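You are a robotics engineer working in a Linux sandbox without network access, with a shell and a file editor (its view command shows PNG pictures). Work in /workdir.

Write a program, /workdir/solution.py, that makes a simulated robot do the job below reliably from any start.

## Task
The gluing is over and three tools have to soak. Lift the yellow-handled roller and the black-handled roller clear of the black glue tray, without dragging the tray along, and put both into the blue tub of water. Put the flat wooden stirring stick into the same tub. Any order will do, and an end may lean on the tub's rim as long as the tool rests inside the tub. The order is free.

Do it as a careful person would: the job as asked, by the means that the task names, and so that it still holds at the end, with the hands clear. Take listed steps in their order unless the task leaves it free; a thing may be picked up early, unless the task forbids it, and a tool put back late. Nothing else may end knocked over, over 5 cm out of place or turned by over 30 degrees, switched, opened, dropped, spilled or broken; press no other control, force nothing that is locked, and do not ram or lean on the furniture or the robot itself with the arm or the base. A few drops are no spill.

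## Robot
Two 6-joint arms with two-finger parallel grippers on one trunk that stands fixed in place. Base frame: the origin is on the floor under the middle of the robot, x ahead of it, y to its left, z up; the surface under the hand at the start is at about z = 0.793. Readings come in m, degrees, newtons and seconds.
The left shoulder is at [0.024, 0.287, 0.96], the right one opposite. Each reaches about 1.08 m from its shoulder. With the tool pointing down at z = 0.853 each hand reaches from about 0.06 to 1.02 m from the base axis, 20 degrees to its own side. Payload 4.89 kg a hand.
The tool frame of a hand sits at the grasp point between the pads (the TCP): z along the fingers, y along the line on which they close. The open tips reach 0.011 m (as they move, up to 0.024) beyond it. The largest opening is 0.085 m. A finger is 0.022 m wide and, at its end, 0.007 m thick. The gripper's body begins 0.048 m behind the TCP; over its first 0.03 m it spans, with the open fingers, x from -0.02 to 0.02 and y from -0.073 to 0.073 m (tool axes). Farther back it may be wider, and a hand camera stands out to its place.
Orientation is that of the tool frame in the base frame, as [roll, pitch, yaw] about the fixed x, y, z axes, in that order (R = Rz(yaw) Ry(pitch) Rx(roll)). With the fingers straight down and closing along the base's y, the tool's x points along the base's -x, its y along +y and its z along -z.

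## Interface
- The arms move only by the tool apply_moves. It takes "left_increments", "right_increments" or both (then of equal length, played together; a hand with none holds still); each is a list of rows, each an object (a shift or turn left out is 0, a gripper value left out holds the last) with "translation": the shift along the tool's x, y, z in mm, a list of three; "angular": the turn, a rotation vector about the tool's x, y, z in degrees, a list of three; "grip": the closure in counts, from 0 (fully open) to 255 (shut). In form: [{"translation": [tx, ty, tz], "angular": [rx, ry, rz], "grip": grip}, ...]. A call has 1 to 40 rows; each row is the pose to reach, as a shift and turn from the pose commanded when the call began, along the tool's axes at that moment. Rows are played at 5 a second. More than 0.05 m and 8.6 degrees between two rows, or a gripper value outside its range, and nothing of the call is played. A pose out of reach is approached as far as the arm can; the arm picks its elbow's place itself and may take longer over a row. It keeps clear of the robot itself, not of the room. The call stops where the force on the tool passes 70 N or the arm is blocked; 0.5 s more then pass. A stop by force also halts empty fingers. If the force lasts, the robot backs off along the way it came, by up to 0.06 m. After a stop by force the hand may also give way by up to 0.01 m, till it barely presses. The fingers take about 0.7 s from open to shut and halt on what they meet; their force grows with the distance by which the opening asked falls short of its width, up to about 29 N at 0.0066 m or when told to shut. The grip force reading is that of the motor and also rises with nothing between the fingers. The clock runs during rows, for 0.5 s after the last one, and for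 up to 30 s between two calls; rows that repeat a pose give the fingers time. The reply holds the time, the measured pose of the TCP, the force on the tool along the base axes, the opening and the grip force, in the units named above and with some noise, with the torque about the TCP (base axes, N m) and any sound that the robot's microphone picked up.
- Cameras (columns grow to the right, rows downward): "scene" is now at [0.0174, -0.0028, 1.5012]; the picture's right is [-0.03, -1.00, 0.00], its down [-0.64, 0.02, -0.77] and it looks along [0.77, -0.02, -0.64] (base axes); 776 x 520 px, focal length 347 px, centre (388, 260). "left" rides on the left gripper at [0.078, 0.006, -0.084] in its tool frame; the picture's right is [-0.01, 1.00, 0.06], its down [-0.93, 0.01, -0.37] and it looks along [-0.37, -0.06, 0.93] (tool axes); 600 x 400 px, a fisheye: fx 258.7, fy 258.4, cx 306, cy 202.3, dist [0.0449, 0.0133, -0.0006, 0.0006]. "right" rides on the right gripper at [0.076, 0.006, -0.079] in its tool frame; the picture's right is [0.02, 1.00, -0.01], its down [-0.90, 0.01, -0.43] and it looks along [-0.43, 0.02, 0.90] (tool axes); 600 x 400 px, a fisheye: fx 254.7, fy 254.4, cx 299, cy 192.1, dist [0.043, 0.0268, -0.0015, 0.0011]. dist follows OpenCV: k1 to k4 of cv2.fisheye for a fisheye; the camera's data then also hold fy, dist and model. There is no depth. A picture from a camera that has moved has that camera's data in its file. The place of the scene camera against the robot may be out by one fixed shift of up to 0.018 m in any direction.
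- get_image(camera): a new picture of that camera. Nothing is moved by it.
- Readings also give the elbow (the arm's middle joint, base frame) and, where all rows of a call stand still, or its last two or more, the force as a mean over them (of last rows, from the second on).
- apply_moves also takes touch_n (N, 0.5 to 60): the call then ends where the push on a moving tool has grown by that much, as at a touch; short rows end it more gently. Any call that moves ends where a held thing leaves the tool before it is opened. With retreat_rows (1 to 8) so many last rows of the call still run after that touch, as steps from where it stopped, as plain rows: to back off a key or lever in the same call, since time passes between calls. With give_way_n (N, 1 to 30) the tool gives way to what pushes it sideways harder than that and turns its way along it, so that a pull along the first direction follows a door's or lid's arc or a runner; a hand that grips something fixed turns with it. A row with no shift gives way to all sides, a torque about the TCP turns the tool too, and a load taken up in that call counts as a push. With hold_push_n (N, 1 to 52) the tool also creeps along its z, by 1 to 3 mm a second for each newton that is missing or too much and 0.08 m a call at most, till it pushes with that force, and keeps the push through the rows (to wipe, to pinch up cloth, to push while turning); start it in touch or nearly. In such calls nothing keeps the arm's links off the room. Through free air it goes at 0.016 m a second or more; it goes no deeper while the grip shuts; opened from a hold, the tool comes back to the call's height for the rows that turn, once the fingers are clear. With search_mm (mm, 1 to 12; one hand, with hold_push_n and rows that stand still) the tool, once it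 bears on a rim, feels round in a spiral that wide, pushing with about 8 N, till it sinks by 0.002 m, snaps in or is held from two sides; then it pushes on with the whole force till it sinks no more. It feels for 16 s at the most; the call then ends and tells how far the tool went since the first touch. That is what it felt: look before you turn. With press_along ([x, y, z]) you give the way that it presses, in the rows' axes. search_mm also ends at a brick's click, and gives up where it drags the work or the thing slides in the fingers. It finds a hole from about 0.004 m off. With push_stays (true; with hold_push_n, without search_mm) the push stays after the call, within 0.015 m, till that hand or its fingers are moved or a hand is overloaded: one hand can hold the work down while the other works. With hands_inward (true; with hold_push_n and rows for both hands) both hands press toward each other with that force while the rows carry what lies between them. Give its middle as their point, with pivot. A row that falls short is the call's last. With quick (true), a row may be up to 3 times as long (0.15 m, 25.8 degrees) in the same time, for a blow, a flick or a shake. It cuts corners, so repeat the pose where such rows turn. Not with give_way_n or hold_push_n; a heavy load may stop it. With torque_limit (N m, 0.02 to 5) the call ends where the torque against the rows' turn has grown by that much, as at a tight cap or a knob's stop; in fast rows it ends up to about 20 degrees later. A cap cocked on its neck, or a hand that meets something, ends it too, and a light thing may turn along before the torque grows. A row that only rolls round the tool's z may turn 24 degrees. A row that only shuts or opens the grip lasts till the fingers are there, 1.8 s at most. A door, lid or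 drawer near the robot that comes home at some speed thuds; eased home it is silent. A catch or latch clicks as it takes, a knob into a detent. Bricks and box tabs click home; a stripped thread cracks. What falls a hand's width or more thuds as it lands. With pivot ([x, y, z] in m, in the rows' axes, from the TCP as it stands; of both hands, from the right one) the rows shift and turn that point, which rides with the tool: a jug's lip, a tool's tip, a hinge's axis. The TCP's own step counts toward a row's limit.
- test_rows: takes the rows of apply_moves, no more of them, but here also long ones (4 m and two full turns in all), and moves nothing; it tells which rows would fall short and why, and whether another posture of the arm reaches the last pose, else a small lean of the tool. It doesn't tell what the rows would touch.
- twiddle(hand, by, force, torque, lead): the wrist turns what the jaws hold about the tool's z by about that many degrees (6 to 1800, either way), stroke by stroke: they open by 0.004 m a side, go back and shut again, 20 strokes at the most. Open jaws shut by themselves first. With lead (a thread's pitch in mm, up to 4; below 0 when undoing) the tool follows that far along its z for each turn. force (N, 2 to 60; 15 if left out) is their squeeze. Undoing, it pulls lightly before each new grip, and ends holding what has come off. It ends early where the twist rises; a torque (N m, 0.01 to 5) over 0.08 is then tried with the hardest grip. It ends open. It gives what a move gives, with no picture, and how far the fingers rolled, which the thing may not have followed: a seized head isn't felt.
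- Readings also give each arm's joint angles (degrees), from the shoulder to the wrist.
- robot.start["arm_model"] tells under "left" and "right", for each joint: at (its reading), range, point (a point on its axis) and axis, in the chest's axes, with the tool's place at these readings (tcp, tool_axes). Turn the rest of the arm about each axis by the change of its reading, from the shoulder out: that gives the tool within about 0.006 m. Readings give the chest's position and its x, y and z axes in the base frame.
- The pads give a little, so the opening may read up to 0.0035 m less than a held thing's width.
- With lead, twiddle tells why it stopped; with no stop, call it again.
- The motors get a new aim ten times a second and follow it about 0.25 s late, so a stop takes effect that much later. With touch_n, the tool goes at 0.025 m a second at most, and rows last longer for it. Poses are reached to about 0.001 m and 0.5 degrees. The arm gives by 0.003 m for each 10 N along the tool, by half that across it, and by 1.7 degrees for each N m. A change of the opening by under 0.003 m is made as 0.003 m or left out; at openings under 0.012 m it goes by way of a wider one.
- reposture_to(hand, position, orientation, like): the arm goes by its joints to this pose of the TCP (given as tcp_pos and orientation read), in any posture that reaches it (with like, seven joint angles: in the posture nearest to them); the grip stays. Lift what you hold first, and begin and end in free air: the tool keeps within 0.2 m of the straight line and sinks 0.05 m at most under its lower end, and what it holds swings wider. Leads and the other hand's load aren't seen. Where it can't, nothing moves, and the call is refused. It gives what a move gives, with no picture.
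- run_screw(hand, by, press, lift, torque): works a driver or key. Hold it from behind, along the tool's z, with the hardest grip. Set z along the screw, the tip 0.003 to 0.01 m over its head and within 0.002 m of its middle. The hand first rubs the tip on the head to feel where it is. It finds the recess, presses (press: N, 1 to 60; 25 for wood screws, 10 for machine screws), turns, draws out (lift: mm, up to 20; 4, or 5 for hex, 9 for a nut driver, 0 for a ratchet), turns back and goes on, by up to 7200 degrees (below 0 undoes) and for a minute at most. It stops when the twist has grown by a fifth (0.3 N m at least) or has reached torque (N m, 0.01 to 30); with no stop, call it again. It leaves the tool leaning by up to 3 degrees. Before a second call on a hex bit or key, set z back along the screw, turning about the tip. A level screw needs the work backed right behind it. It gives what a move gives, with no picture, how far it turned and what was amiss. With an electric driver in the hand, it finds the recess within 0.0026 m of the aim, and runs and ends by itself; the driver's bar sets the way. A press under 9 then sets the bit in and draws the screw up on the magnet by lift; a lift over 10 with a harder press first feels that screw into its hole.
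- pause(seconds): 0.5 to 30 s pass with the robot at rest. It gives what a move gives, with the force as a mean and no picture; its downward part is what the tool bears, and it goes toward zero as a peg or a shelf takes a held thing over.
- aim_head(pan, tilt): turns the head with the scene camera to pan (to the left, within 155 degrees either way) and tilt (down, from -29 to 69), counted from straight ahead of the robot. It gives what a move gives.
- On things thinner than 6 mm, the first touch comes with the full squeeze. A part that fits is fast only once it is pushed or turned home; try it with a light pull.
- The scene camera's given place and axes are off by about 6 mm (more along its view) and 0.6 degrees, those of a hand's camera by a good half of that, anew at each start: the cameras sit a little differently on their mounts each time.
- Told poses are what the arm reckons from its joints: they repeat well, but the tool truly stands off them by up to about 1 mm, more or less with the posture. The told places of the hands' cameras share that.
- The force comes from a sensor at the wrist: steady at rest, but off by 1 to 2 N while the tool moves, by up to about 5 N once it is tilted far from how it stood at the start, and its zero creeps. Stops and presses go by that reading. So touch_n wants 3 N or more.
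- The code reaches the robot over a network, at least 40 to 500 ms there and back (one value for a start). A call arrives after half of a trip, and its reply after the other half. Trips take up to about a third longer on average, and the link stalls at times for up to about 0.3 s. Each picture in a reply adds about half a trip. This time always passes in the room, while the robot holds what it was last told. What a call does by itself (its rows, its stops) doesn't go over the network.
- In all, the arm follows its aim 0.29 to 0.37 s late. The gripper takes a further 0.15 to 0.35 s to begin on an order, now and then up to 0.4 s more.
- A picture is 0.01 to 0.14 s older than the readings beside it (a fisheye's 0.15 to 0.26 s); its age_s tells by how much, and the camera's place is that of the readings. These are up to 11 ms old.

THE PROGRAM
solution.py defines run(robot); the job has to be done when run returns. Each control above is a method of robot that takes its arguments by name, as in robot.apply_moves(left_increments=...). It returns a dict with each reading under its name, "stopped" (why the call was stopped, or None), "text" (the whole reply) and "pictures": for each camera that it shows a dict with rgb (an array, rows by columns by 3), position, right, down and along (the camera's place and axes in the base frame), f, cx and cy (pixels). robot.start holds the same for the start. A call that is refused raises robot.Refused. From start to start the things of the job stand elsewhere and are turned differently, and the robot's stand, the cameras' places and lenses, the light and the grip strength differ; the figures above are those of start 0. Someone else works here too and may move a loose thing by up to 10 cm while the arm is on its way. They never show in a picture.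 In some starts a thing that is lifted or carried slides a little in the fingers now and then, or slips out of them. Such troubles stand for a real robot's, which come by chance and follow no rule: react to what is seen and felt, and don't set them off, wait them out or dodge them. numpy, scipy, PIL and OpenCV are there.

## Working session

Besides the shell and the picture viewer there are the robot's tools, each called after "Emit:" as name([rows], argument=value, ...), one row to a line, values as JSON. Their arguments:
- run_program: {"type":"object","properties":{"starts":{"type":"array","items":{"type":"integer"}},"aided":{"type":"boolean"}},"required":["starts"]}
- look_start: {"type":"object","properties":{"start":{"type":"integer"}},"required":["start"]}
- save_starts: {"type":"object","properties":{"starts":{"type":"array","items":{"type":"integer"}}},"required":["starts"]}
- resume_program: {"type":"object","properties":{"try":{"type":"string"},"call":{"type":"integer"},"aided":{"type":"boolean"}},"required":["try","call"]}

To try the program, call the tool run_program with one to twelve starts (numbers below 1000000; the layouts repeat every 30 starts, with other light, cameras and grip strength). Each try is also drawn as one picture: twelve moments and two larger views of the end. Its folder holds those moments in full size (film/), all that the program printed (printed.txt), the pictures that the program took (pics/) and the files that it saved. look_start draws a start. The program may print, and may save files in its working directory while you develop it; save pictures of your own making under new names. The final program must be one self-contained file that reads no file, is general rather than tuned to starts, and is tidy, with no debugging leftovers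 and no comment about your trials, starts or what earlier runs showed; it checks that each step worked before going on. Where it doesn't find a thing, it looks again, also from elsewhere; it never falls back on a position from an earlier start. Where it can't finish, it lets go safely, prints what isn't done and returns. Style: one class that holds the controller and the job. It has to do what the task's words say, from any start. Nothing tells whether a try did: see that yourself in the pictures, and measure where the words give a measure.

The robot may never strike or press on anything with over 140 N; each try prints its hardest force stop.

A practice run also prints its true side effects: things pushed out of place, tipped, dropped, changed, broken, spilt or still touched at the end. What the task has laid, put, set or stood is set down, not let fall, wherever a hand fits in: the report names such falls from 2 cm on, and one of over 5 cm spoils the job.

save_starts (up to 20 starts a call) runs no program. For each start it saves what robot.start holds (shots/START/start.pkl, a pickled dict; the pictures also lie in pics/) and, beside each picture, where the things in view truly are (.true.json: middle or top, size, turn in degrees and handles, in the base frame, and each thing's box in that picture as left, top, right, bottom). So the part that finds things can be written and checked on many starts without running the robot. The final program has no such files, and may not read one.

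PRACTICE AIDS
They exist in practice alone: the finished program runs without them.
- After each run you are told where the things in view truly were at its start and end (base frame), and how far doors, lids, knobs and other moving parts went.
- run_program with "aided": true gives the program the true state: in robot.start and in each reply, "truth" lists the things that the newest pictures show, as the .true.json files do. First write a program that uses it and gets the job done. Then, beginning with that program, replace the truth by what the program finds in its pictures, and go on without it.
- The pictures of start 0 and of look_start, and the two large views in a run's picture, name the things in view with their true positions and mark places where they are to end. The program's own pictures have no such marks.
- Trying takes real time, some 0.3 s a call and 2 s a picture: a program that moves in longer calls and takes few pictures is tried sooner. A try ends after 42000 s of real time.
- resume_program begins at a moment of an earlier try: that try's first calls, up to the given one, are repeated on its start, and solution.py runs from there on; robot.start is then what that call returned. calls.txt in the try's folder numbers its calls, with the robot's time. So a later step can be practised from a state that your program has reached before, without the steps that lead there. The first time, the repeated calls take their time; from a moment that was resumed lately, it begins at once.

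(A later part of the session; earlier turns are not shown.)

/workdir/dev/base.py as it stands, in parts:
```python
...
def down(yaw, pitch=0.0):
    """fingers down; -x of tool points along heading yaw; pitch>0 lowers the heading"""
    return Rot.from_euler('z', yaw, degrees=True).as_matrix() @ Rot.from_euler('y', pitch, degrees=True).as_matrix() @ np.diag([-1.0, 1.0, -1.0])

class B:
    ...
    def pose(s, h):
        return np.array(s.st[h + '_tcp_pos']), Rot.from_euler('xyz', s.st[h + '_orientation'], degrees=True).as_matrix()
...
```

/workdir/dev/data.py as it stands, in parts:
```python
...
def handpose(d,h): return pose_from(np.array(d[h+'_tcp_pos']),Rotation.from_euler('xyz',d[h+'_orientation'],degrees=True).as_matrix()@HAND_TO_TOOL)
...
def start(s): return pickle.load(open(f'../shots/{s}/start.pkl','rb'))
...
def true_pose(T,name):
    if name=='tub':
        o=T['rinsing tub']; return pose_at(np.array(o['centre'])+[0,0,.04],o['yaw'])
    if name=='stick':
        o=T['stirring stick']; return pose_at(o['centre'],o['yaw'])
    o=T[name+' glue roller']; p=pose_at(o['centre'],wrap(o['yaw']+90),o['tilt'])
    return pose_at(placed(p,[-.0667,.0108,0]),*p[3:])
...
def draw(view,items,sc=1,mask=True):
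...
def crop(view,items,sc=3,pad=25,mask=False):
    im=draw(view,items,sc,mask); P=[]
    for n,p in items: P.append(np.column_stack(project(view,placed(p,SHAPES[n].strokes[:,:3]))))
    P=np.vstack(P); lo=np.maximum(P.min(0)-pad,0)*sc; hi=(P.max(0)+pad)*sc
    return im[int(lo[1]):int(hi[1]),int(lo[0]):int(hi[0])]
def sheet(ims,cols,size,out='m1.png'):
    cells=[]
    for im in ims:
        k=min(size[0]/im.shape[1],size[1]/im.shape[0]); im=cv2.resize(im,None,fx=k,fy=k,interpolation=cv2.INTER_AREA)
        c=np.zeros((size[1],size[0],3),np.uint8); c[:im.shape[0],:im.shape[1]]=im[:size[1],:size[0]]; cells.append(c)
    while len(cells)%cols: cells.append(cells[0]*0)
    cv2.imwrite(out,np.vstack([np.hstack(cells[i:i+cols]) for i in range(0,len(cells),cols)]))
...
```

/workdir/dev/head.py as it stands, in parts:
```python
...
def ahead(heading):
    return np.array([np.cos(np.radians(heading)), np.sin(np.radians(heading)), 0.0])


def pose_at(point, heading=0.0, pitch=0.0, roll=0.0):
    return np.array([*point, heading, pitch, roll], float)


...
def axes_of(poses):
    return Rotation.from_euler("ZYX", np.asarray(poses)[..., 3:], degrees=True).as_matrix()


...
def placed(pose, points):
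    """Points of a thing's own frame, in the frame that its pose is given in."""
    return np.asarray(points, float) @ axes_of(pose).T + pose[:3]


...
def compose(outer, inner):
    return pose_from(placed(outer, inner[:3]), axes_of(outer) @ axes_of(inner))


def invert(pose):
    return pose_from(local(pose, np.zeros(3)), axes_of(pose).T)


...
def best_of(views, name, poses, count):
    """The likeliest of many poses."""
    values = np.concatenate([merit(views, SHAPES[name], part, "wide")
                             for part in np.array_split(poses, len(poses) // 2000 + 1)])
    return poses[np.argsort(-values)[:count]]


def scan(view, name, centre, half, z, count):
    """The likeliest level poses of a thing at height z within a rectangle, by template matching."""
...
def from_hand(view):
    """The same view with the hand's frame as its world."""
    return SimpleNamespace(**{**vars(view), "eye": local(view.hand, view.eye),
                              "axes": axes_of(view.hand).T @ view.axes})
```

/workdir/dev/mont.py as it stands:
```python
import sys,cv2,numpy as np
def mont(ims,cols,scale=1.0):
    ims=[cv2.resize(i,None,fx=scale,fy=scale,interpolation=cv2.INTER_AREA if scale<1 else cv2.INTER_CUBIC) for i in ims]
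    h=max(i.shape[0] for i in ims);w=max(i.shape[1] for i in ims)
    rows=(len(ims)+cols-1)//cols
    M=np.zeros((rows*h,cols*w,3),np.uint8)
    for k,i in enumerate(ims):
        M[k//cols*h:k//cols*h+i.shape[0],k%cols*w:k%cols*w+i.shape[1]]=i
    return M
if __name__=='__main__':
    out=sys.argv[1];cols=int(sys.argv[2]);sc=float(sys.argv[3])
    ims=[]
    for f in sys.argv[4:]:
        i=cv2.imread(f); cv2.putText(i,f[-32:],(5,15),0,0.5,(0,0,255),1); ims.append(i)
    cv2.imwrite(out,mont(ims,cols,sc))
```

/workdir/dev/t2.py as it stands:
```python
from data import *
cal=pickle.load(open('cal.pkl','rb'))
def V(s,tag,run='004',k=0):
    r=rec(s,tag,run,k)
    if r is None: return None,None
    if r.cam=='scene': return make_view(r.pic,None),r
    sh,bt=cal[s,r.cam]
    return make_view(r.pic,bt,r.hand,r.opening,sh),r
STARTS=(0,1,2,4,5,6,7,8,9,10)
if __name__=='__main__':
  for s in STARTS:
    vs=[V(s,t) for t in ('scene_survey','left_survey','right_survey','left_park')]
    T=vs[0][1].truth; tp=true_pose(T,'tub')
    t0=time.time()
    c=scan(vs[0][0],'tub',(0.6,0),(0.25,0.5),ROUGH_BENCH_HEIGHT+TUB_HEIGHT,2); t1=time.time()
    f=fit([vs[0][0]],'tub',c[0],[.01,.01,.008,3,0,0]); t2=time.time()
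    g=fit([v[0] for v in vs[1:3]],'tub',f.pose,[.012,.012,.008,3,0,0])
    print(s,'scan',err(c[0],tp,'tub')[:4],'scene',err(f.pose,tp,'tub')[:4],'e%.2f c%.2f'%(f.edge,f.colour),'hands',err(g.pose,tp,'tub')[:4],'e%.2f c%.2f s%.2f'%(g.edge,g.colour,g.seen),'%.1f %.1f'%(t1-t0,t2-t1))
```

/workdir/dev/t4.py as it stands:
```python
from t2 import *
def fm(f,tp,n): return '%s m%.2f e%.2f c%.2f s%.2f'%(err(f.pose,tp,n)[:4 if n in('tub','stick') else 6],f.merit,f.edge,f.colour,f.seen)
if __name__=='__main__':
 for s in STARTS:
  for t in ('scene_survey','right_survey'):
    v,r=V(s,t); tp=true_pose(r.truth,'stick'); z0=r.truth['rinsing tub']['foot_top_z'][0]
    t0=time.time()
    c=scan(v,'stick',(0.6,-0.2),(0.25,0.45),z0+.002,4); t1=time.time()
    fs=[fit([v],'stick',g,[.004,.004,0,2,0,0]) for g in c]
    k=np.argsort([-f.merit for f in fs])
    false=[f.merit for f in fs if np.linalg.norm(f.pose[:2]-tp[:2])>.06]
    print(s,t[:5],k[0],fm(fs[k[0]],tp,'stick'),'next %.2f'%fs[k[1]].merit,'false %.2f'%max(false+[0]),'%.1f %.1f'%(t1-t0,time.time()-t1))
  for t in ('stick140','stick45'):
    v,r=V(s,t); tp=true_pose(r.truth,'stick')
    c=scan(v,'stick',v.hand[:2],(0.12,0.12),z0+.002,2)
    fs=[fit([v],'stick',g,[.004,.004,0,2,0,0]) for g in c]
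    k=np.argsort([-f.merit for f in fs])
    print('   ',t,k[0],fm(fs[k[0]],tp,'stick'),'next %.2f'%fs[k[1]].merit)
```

View /workdir/dev/m1.png

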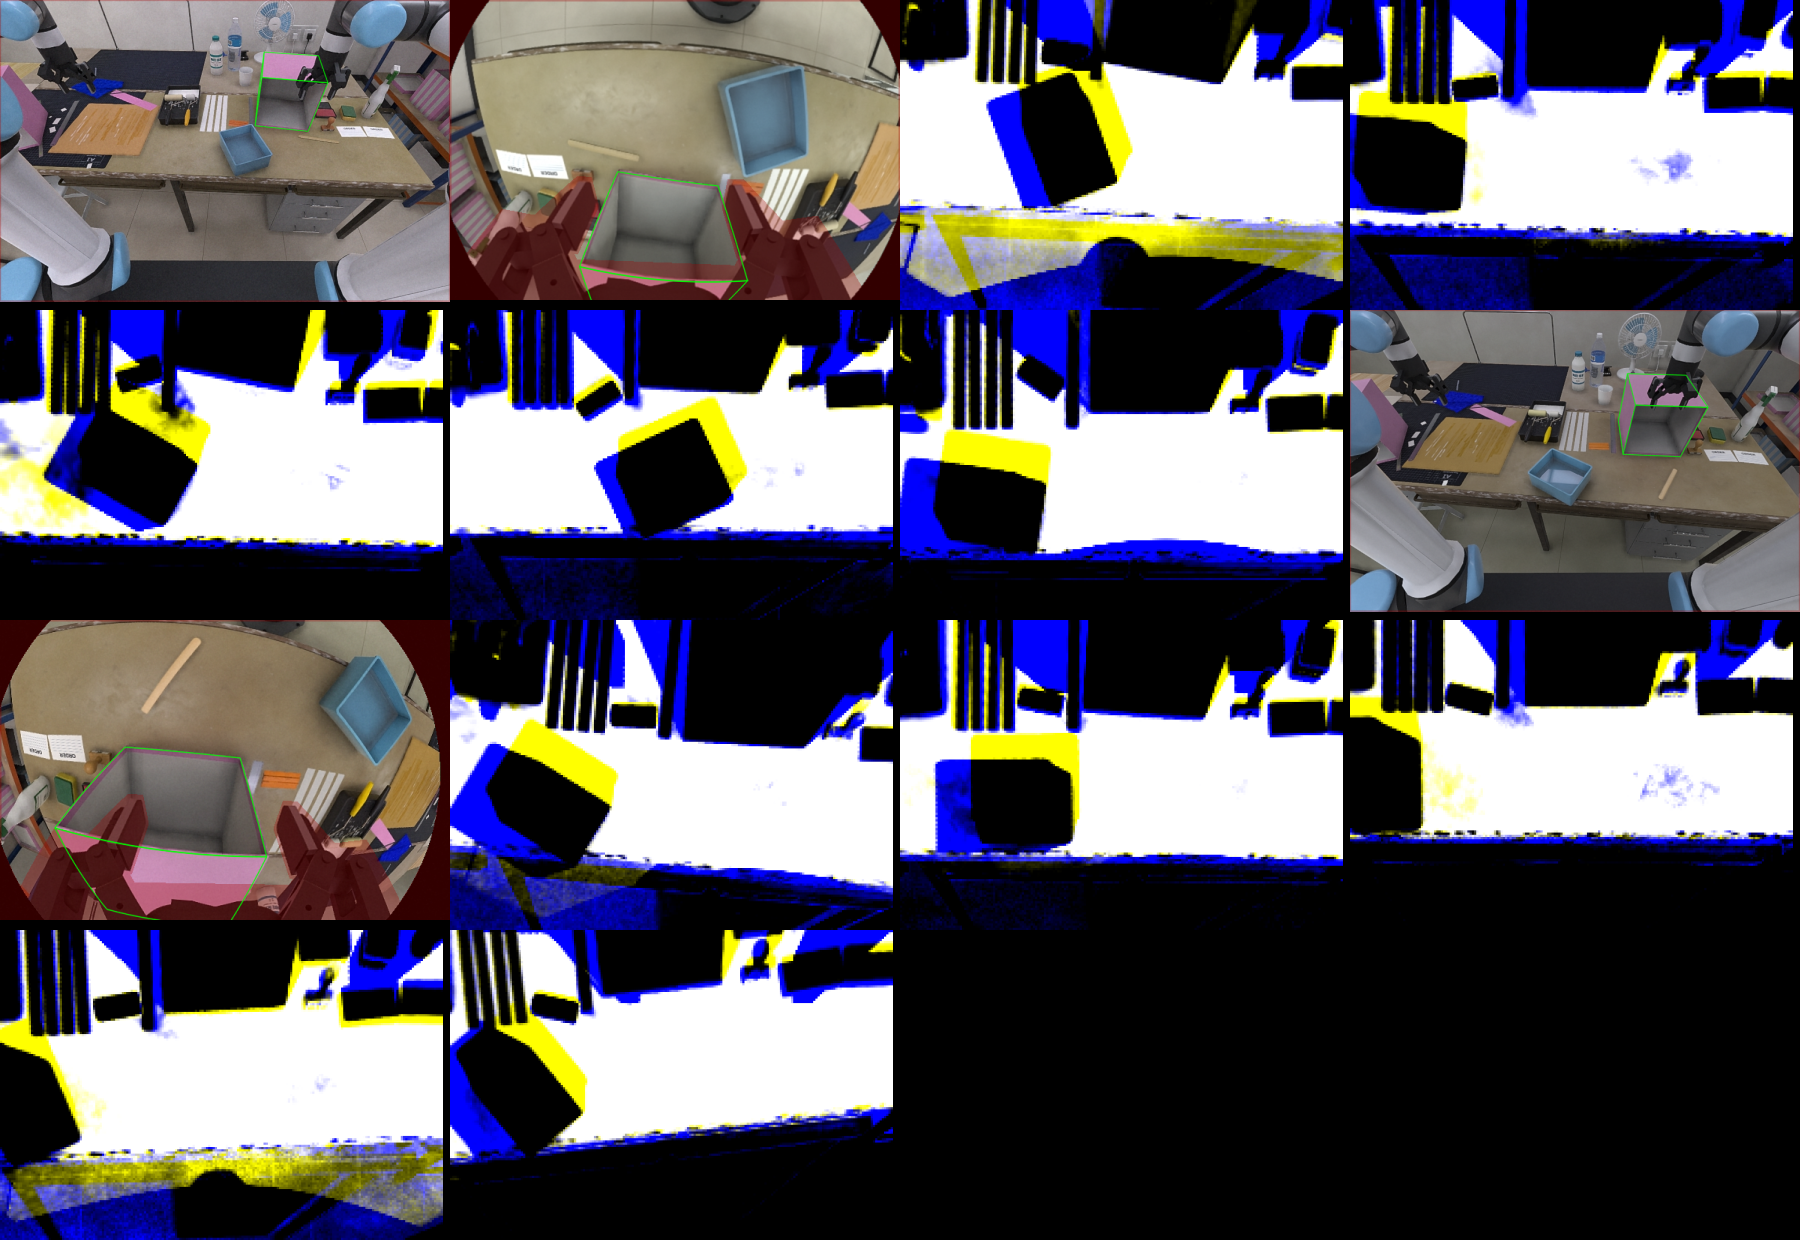

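```bash
cd /workdir/dev; cat > t12.py <<'E'
from t4 import *
def SV(s,tag):
    v0,r0=V(s,'scene_survey'); tt=true_pose(r0.truth,'tub'); f=fit([v0],'tub',tt,[.012,.012,.01,2,0,0])
    v,r=V(s,tag); v.eye+=tt[:3]-f.pose[:3]; return v,r
if __name__=='__main__':
 ims=[]
 for s in STARTS:
  for n in ('black','yellow'):
    out=[]
    for t in ('held','tub'):
        v,r=V(s,'left_'+n[:3]+t); w,_=SV(s,'scene_'+n[:3]+t); w.hand=v.hand
        tp=compose(invert(v.hand),true_pose(r.truth,n))
        flip=abs(tp[3])>90
        g=pose_at((-.012 if flip else .012,0,-.006),180*flip,2)
        f=fit([from_hand(v),from_hand(w)],n,g,[.004,.001,.004,1,6,4])
        out.append('%s e%.2f c%.2f s%.2f'%(((f.pose-tp)*[1e3,1e3,1e3,1,1,1])[[0,2,4,5]],f.edge,f.colour,f.seen))
        if (s,n,t) in ((1,'black','tub'),(9,'yellow','tub'),(4,'black','tub')): ims+=[draw(from_hand(v),[(n,f.pose)]),crop(from_hand(w),[(n,f.pose)],4,40)]
    print(s,n[:3],*out)
 sheet(ims[::2]+ims[1::2],3,(600,400))
E
python3 t12.py
cat > t13.py <<'E'
from t12 import *
WATER=.034
def leaning(tub):
    P=[]
    for x,y,h in product(np.arange(-.075,.08,.0075),np.arange(-.0525,.055,.0075),range(-180,180,4)):
        d=ahead(h)[:2]; L=np.min((TUB_HALF+np.sign(d)*[x,y])/(abs(d)+1e-9))
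        if L<.1: continue
        p=pose_at((x,y,.04-.08),h,np.degrees(np.arctan2(.049,L))); P.append(p)
    P=np.array(P); P[:,:3]-=axes_of(P)[:,:,0]*NAP_REACH
    P[:,:3]=placed(tub,P[:,:3]); P[:,3]+=tub[3]; return P
for s in STARTS:
  for t in ('stickafter','blaafter','yelafter'):
    v,r=V(s,t); tub=fit([v],'tub',true_pose(r.truth,'tub'),[.003,.003,.002,1,0,0]).pose; P=leaning(tub); out=[]; t0=time.time()
    for n in ('black','yellow'):
        tp=true_pose(r.truth,n)
        f=max((fit([v],n,g,[.005,.005,.004,3,3,8]) for g in best_of([v],n,P,3)),key=lambda f:f.merit)
        there=np.linalg.norm(tp[:2]-tub[:2])<.14
        out.append(('%s'%err(f.pose,tp,n)[:5].round().astype(int) if there else 'none')+' e%.2f c%.2f s%.2f'%(f.edge,f.colour,f.seen))
    tp=true_pose(r.truth,'stick'); there=np.linalg.norm(tp[:2]-tub[:2])<.1
    f=max((fit([v],'stick',g,[.004,.004,.006,2,3,0]) for g in scan(v,'stick',tub[:2],(.08,.08),tub[2]-.08+WATER,3)),key=lambda f:f.merit)
    print(s,t[:3],*out,('%s z%.0f t%d'%(err(f.pose,tp,'stick')[:4].round().astype(int),(tp[2]-tub[2]+.08)*1e3,r.truth['stirring stick']['tilt']) if there else 'none')+' e%.2f c%.2f'%(f.edge,f.colour),sep=' | ')
E
python3 t13.py
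```

```text
0 bla [ 1.  -1.4  0.8 -6.8] e0.43 c0.94 s0.60 [ 0.4 -1.1 -0.3  2.3] e0.52 c0.97 s0.60
0 yel [-7.4  8.1 -1.6 -7.4] e0.33 c0.73 s0.61 [-2.3  1.9  0.7  1.1] e0.64 c0.84 s0.64
1 bla [-1.4  4.5  2.5 -8.1] e0.53 c0.93 s0.62 [ 0.4  0.9 -0.1  1.4] e0.73 c1.00 s0.60
1 yel [-4.4  5.7 -2.9  3. ] e0.43 c0.75 s0.63 [-0.6  3.1  0.2  3.7] e0.73 c0.88 s0.62
2 bla [-0.2 -0.4 -0.6  2. ] e0.48 c0.98 s0.66 [-1.3  1.  -1.  -0.6] e0.65 c0.98 s0.65
2 yel [-0.5 -0.4 -1.2  3.5] e0.45 c0.65 s0.68 [-2.   2.5  1.1  1.3] e0.71 c0.84 s0.68
4 bla [-2.5  0.4 -5.6  4.2] e0.41 c0.95 s0.63 [-2.2  3.1  0.5  2.1] e0.67 c1.00 s0.67
4 yel [-6.5  9.6  4.7 -0.9] e0.42 c0.55 s0.69 [ 1.7 -1.9 -1.9  0.9] e0.60 c0.90 s0.68
5 bla [-1.5  4.  -1.8  0.5] e0.67 c0.99 s0.65 [ 0.3 -3.  -1.2 -2.1] e0.71 c1.00 s0.70
5 yel [-1.1  4.1 -0.8 -3.8] e0.72 c0.86 s0.72 [0.1 2.3 1.4 2.6] e0.69 c0.82 s0.72
6 bla [-2.5 -1.   1.6 -4.6] e0.53 c0.97 s0.61 [ 0.6  1.4 -0.4 -0.7] e0.67 c1.00 s0.60
6 yel [ 0.   4.8 -0.6  2.2] e0.53 c0.79 s0.61 [-0.6  1.3  1.3 -4.9] e0.74 c0.81 s0.62
7 bla [-0.9  3.9 -0.8  1.6] e0.54 c0.99 s0.61 [-3.1  2.4 -0.4 -2.1] e0.67 c1.00 s0.65
7 yel [ -5.5   4.8   1.6 -10.4] e0.62 c0.73 s0.68 [-0.2  2.5 -0.5 -1.2] e0.72 c0.90 s0.69
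8 bla [ 0.2 -1.5 -0.8  0.6] e0.63 c1.00 s0.59 [-0.3  1.4  0.2 -2.3] e0.48 c0.93 s0.58
8 yel [-4.1 -3.7 -1.6  1.4] e0.52 c0.72 s0.62 [ 0.4 -4.  -4.5 -0.4] e0.67 c0.87 s0.62
9 bla [ 1.9 -2.6 -1.5  3.5] e0.53 c0.98 s0.59 [-0.4 -3.7  5.4 -1.6] e0.37 c0.87 s0.60
9 yel [-2.  -4.6 -3.2 -1.9] e0.49 c0.79 s0.62 [-0.7  2.3  0.5 -0.9] e0.67 c0.88 s0.62
10 bla [ 0.3  4.6 -0.1  1.7] e0.66 c1.00 s0.59 [-0.   3.  -0.6 -2.2] e0.41 c0.97 s0.59
10 yel [ 0.4  3.8 -0.2  1. ] e0.60 c0.71 s0.60 [ 3.6 -5.2 -7.1  3.2] e0.58 c0.87 s0.63
0 | sti | none e0.37 c0.73 s1.00 | none e0.28 c0.97 s0.50 | [-1 -1 -2 -1] z30 t3 e0.95 c0.95
0 | bla | [-1 -5 -7  3 -3] e0.95 c1.00 s0.87 | none e0.56 c0.31 s0.83 | [  7   1 -22   0] z33 t10 e0.84 c0.76
0 | yel | [-1 -6 -5  3 -2] e0.93 c1.00 s0.87 | [ -9 -12 -18  12 -20] e0.95 c1.00 s1.00 | [  8   2 -13   0] z34 t10 e0.81 c0.73
1 | sti | none e0.27 c0.87 s1.00 | none e0.38 c0.58 s1.00 | [ 0  0 -3  0] z34 t0 e0.94 c0.98
1 | bla | [ 1 -1 -2  1 -2] e0.96 c1.00 s1.00 | none e0.37 c0.70 s0.83 | [-19  -3 -17   1] z33 t11 e0.90 c0.97
1 | yel | [ 0 -2 -2  2 -1] e0.95 c1.00 s1.00 | [ -8 -11 -17  10 -20] e0.93 c1.00 s1.00 | [-1  0 -8  1] z35 t3 e0.78 c0.83
2 | sti | none e0.30 c0.43 s0.67 | none e0.20 c0.94 s0.55 | [-1 -1  1  0] z32 t1 e0.94 c0.89
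2 | bla | [ 0 -2 -2  1 -1] e0.91 c1.00 s1.00 | none e0.31 c0.79 s0.60 | [ 2 -1 -3  0] z34 t3 e0.86 c0.64
2 | yel | [ 0 -2 -3  2  0] e0.87 c0.98 s1.00 | [ -3  -7 -10   7  -9] e0.91 c1.00 s1.00 | [11 -1  0 -1] z33 t4 e0.79 c0.81
4 | sti | none e0.28 c0.88 s0.60 | none e0.27 c1.00 s0.59 | [-14   2 -11   0] z34 t4 e0.91 c0.88
4 | bla | [-1 -2 -3  2  0] e0.92 c1.00 s1.00 | none e0.51 c0.06 s0.58 | [  2  -2 -14   0] z35 t3 e0.86 c0.95
4 | yel | [  0  -5 -12   4  -6] e0.85 c0.96 s0.80 | [ -4  -8 -13   7 -11] e0.85 c0.98 s1.00 | [ -4  -1 -10   0] z36 t0 e0.75 c0.76
5 | sti | none e0.65 c1.00 s0.14 | none e0.96 c0.00 s0.14 | none e0.32 c0.70
5 | bla | [-1  0 -2  1  0] e0.95 c1.00 s1.00 | none e0.63 c0.25 s1.00 | none e0.83 c0.35
5 | yel | [ 0  0 -3  1  0] e0.93 c1.00 s1.00 | [ -8 -14 -20  10 -22] e0.93 c1.00 s1.00 | none e0.77 c0.38
6 | sti | none e0.50 c0.71 s0.95 | none e0.41 c0.60 s0.83 | [0 1 0 2] z34 t5 e0.94 c0.99
6 | bla | [ 0 -2 -1  2  0] e0.90 c1.00 s1.00 | none e0.38 c0.87 s0.56 | [ 0 -4  7  0] z35 t6 e0.84 c0.70
6 | yel | [ 0 -1  1  2  0] e0.89 c1.00 s1.00 | [ -8 -12 -17  10 -17] e0.86 c1.00 s0.90 | [-28   2  -6  -6] z31 t12 e0.61 c0.74
7 | sti | none e0.27 c0.75 s0.85 | none e0.51 c0.01 s0.50 | [-2 -2 -3  0] z34 t1 e0.93 c0.88
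7 | bla | [ 1 -2 -1  1  0] e0.90 c1.00 s1.00 | none e0.63 c0.25 s1.00 | [ 0 -1 -6  0] z36 t5 e0.83 c0.90
7 | yel | [-1 -3 -3  2 -3] e0.84 c1.00 s1.00 | [-31 -56 -41  49 -68] e0.67 c0.97 s1.00 | [17  0  9  1] z34 t1 e0.69 c0.68
8 | sti | none e0.00 c0.00 s0.00 | none e0.00 c0.00 s0.00 | none e0.78 c0.00
8 | bla | [ 0 -2 -5  1 -1] e0.92 c1.00 s0.86 | none e0.59 c0.31 s0.83 | [  2   1 -12   0] z36 t6 e0.82 c0.74
8 | yel | [  1  -2 -15   1  -3] e0.88 c1.00 s0.86 | [ 0 -1 -6  1 -3] e0.87 c1.00 s1.00 | [-4  0 -6 -1] z36 t2 e0.77 c0.73
9 | sti | none e0.19 c0.74 s0.82 | none e0.28 c0.70 s0.71 | [ 0  0 -1  0] z35 t180 e0.94 c1.00
9 | bla | [ 1 -1 -5  1 -1] e0.95 c1.00 s0.87 | none e0.42 c0.61 s0.99 | [ 8 -1 -5  1] z30 t173 e0.90 c0.91
9 | yel | [ 1 -1 -7  1 -2] e0.94 c0.98 s0.87 | [ -7 -13 -15  11 -17] e0.89 c0.99 s1.00 | [  4  -1 -15   1] z31 t173 e0.91 c0.88
10 | sti | none e0.26 c1.00 s1.00 | none e0.14 c1.00 s0.45 | [ 2  0 -6 -1] z37 t4 e0.91 c0.98
10 | bla | [ 1 -3 -4  1 -1] e0.95 c1.00 s0.93 | none e0.39 c0.99 s0.48 | [ 0 -1 -3  0] z33 t4 e0.88 c0.91
10 | yel | [ 1 -2 -3  1 -1] e0.85 c0.99 s0.93 | [ -7  -7 -11   8 -13] e0.88 c0.96 s1.00 | [-3 -1 -8  0] z33 t3 e0.78 c0.87
```

View /workdir/dev/m1.png

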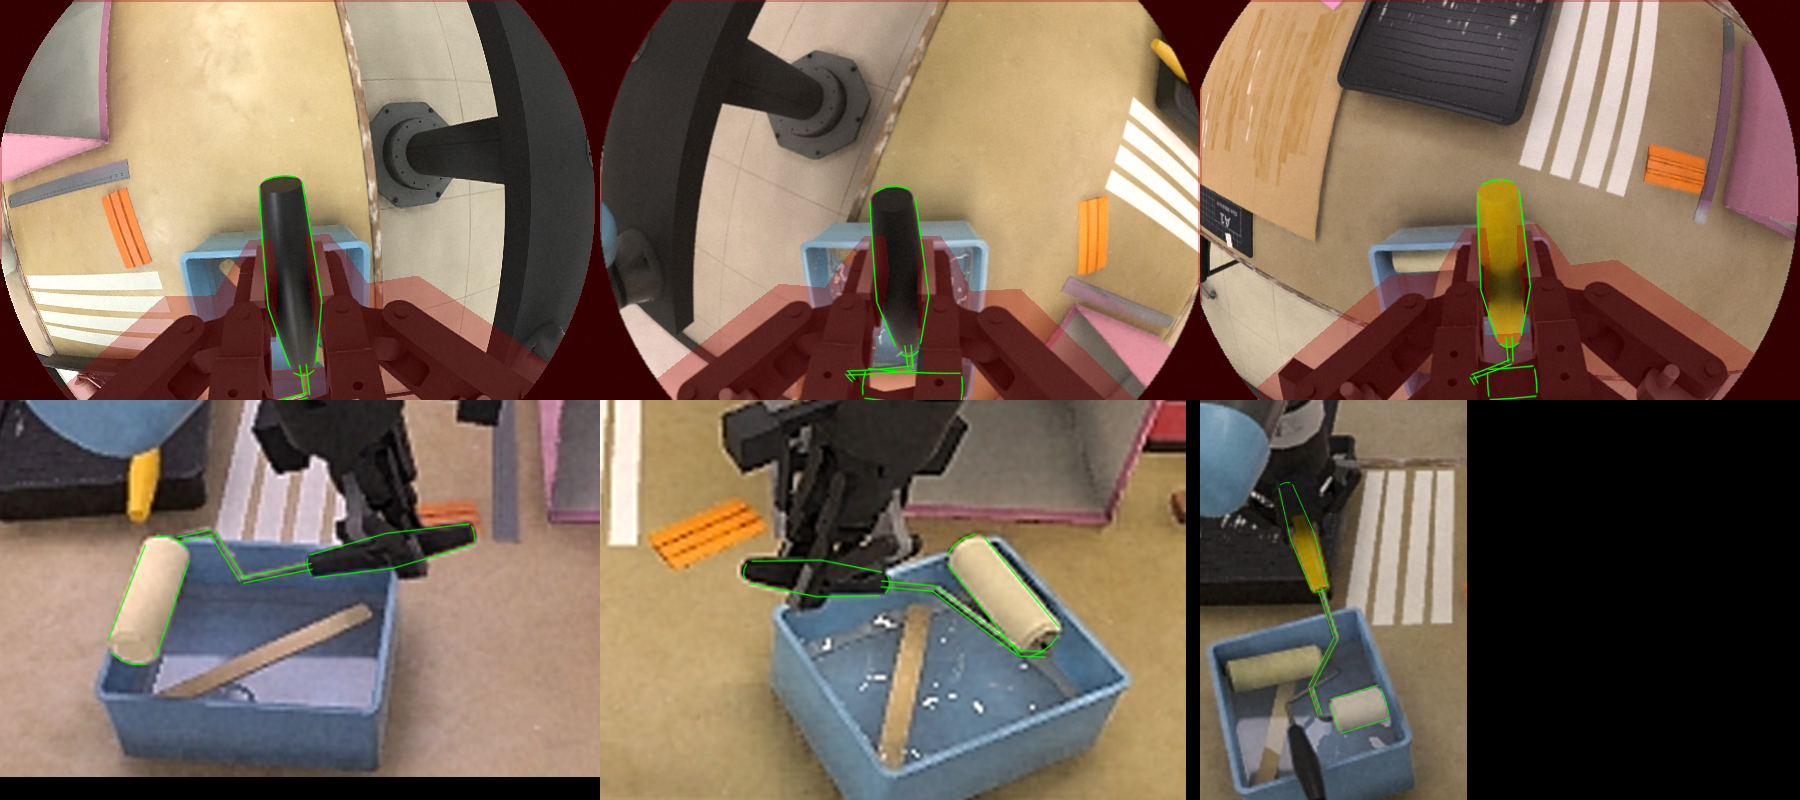

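```bash
cd /workdir/dev; python3 -c "
from data import *
for s in range(20):
    d=start(s); print(s,*[ '%s %s'%((handpose(d,h)*[100,100,100,1,1,1]).round().astype(int),np.round(d[h+'_joint angles']).astype(int)) for h in ('left','right')],d['head pan, tilt'],round(d['pictures']['scene']['f']))
"
cp ../solution.py rock_experiment.py
cat base.py - > ../solution.py <<'E'

def run(robot):
    b = B(robot)
    def test(h, *ps):
        p0, R0 = b.pose(h)
        rows = [dict(translation=(R0.T @ (np.array(p[:3]) - p0) * 1000).tolist(), angular=np.degrees(Rot.from_matrix(R0.T @ down(*p[3:])).as_rotvec()).tolist()) for p in ps]
        r = robot.test_rows(**{h + '_increments': rows})
        print({k: v for k, v in r.items()})
    test('left', (.6, .2, 1.0, 0), (.6, .1, 1.0, 60, 17))
    test('left', (.6, .2, 1.0, 0), (.6, .1, 1.0, 90), (.6, .1, 1.0, 170), (.6, .1, 1.0, 200))
    test('right', (.6, -.2, 1.0, 0), (1.3, .1, 1.0, 20))
E
```

```text
0 [ 54  15 113   0   0   0] [15  5  0 86 91 90 15] [ 52 -21 116   0   0   0] [10  0  0 88 88 90 10] [-1.6, 39.9] 347
1 [ 46  32 115   0   0   0] [ -4 -13   0 100  87  90  -4] [ 46 -13 119   0   0   0] [20 -2  0 85 82 90 20] [-5.0, 46.6] 331
2 [ 52  21 119   0   0   0] [ 9  0  0 83 83 90  9] [ 54 -15 114   0   0   0] [15  5  0 85 91 90 15] [0.7, 50.1] 358
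3 [ 58  27 118   0   0   0] [ 2  4  0 80 84 90  2] [ 46 -12 118   0   0   0] [22 -1  0 85 84 90 22] [-9.1, 50.7] 319
4 [ 54  15 117   0   0   0] [15  6  0 80 85 90 15] [ 49 -27 114   0   0   0] [ 2 -8  0 97 90 90  2] [-16.5, 55.2] 300
5 [ 59  38 119   0   0   0] [-10   3   0  80  83  90 -10] [ 46 -11 119   0   0   0] [22  0  0 84 84 90 22] [9.8, 45.0] 316
6 [ 65  35 110   0   0   0] [-7 13  0 82 95 90 -7] [ 62 -30 111   0   0   0] [-2  9  0 84 94 90 -2] [1.2, 44.1] 348
7 [ 48  28 121   0   0   0] [ 0 -8  0 88 80 90  0] [ 53 -19 115   0   0   0] [12  2  0 87 89 90 12] [-3.1, 53.1] 402
8 [ 59  47 111   0   0   0] [-20   4   0  91  95  90 -20] [ 55 -12 114   0   0   0] [18  8  0 81 90 90 18] [-5.7, 41.8] 331
9 [ 53  39 118   0   0   0] [-13  -5   0  90  84  90 -13] [ 46 -11 117   0   0   0] [22  0  0 86 86 90 22] [3.8, 49.8] 382
10 [ 52  44 110   0   0   0] [-20  -7   0 103  96  90 -20] [ 47  -5 114   0   0   0] [28  6  0 84 89 90 28] [13.5, 46.0] 315
11 [ 48  38 114   0   0   0] [-13 -13   0 102  89  90 -13] [ 46 -11 117   0   0   0] [22  0  0 87 87 90 22] [4.5, 49.2] 307
12 [ 54  16 114   0   0   0] [15  5  0 84 90 90 15] [ 58 -22 112   0   0   0] [ 7  6  0 87 93 90  7] [-13.9, 41.8] 309
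13 [ 51  53 110   0   0   0] [-31  -6   0 102  96  90 -31] [ 47   0 116   0   0   0] [32 11  0 76 87 90 32] [19.4, 53.8] 329
14 [ 56  26 115   0   0   0] [ 2  2  0 87 89 90  3] [ 46 -10 119   0   0   0] [23  1  0 82 83 90 23] [-8.9, 43.5] 343
15 [ 55  24 113   0   0   0] [ 6  2  0 90 91 90  6] [ 61 -18 110   0   0   0] [11 12  0 82 94 90 11] [5.3, 38.2] 312
16 [ 50  25 112   0   0   0] [ 4 -5  0 99 93 90  4] [ 45 -14 119   0   0   0] [20 -3  0 85 82 90 20] [6.7, 55.1] 343
17 [ 47  30 117   0   0   0] [ -2 -11   0  96  84  90  -2] [ 47  -5 114   0   0   0] [28  6  0 84 90 90 28] [9.5, 45.7] 369
18 [ 51  23 116   0   0   0] [ 7 -3  0 90 87 90  7] [ 52 -21 113   0   0   0] [ 9 -1  0 93 92 90  9] [5.0, 53.8] 371
19 [ 62  39 115   0   0   0] [-11   7   0  83  89  90 -11] [ 55 -13 110   0   0   0] [17  8  0 88 95 90 17] [-3.6, 50.5] 401
```

Emit:
run_program(starts=[0], aided=true)

```text
start 0: the program ran to its end; ended at 1 s after 3 calls; force stops 0; side effects: none; picture: runs/008_start0/film.png
truly, at the start (base frame, m): yellow glue roller middle [0.868, 0.177, 0.845], turned -88.0 degrees; rinsing tub middle [0.601, -0.088, 0.833], turned -160.0 degrees; black glue roller middle [0.865, 0.271, 0.845], turned -88.0 degrees; stirring stick middle [0.701, -0.463, 0.795], turned -103.0 degrees
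truly, at the end (base frame, m): yellow glue roller middle [0.868, 0.177, 0.845], turned -88.0 degrees; rinsing tub middle [0.601, -0.088, 0.833], turned -160.0 degrees; black glue roller middle [0.865, 0.271, 0.845], turned -88.0 degrees; stirring stick middle [0.701, -0.463, 0.795], turned -103.0 degrees
: -88.0, 'tilt': 2, 'foot_top_z': [0.832, 0.859]}, {'name': 'rinsing tub', 'centre': [0.601, -0.088, 0.833], 'size': [0.2, 0.16, 0.08], 'yaw': -160.0, 'tilt': 0, 'foot_top_z': [0.793, 0.873]}, {'name': 'black glue roller', 'centre': [0.865, 0.271, 0.845], 'size': [0.112, 0.247, 0.018], 'yaw': -88.0, 'tilt': 2, 'foot_top_z': [0.832, 0.859]}, {'name': 'stirring stick', 'centre': [0.701, -0.463, 0.795], 'size': [0.19, 0.018, 0.004], 'yaw': -103.0, 'tilt': 0, 'foot_top_z': [0.793, 0.797]}], 'pictures': {}}
{'stopped': None, 'text': 'left hand would fall short: row 3, 4 (row 3: joint 6 at its end (1 is at the shoulder); short by 0.002 m and 13.0 degrees; another posture of the arm reaches the last pose)', 'left hand would fall short': 'row 3, 4 (row 3: joint 6 at its end (1 is at the shoulder); short by 0.002 m and 13.0 degrees; another posture of the arm reaches the last pose)', 'truth': [{'name': 'yellow glue roller', 'centre': [0.868, 0.177, 0.845], 'size': [0.062, 0.247, 0.018], 'yaw': -88.0, 'tilt': 2, 'foot_top_z': [0.832, 0.859]}, {'name': 'rinsing tub', 'centre': [0.601, -0.088, 0.833], 'size': [0.2, 0.16, 0.08], 'yaw': -160.0, 'tilt': 0, 'foot_top_z': [0.793, 0.873]}, {'name': 'black glue roller', 'centre': [0.865, 0.271, 0.845], 'size': [0.112, 0.247, 0.018], 'yaw': -88.0, 'tilt': 2, 'foot_top_z': [0.832, 0.859]}, {'name': 'stirring stick', 'centre': [0.701, -0.463, 0.795], 'size': [0.19, 0.018, 0.004], 'yaw': -103.0, 'tilt': 0, 'foot_top_z': [0.793, 0.797]}], 'pictures':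 {}}
{'stopped': None, 'text': 'right hand would fall short: row 2 (row 2: joint 3 at its end (1 is at the shoulder); short by 0.466 m and 12.0 degrees; no clear posture reaches the last pose from here)', 'right hand would fall short': 'row 2 (row 2: joint 3 at its end (1 is at the shoulder); short by 0.466 m and 12.0 degrees; no clear posture reaches the last pose from here)', 'truth': [{'name': 'yellow glue roller', 'centre': [0.868, 0.177, 0.845], 'size': [0.062, 0.247, 0.018], 'yaw': -88.0, 'tilt': 2, 'foot_top_z': [0.832, 0.859]}, {'name': 'rinsing tub', 'centre': [0.601, -0.088, 0.833], 'size': [0.2, 0.16, 0.08], 'yaw': -160.0, 'tilt': 0, 'foot_top_z': [0.793, 0.873]}, {'name': 'black glue roller', 'centre': [0.865, 0.271, 0.845], 'size': [0.112, 0.247, 0.018], 'yaw': -88.0, 'tilt': 2, 'foot_top_z': [0.832, 0.859]}, {'name': 'stirring stick', 'centre': [0.701, -0.463, 0.795], 'size': [0.19, 0.018, 0.004], 'yaw': -103.0, 'tilt': 0, 'foot_top_z': [0.793, 0.797]}], 'pictures': {}}
```

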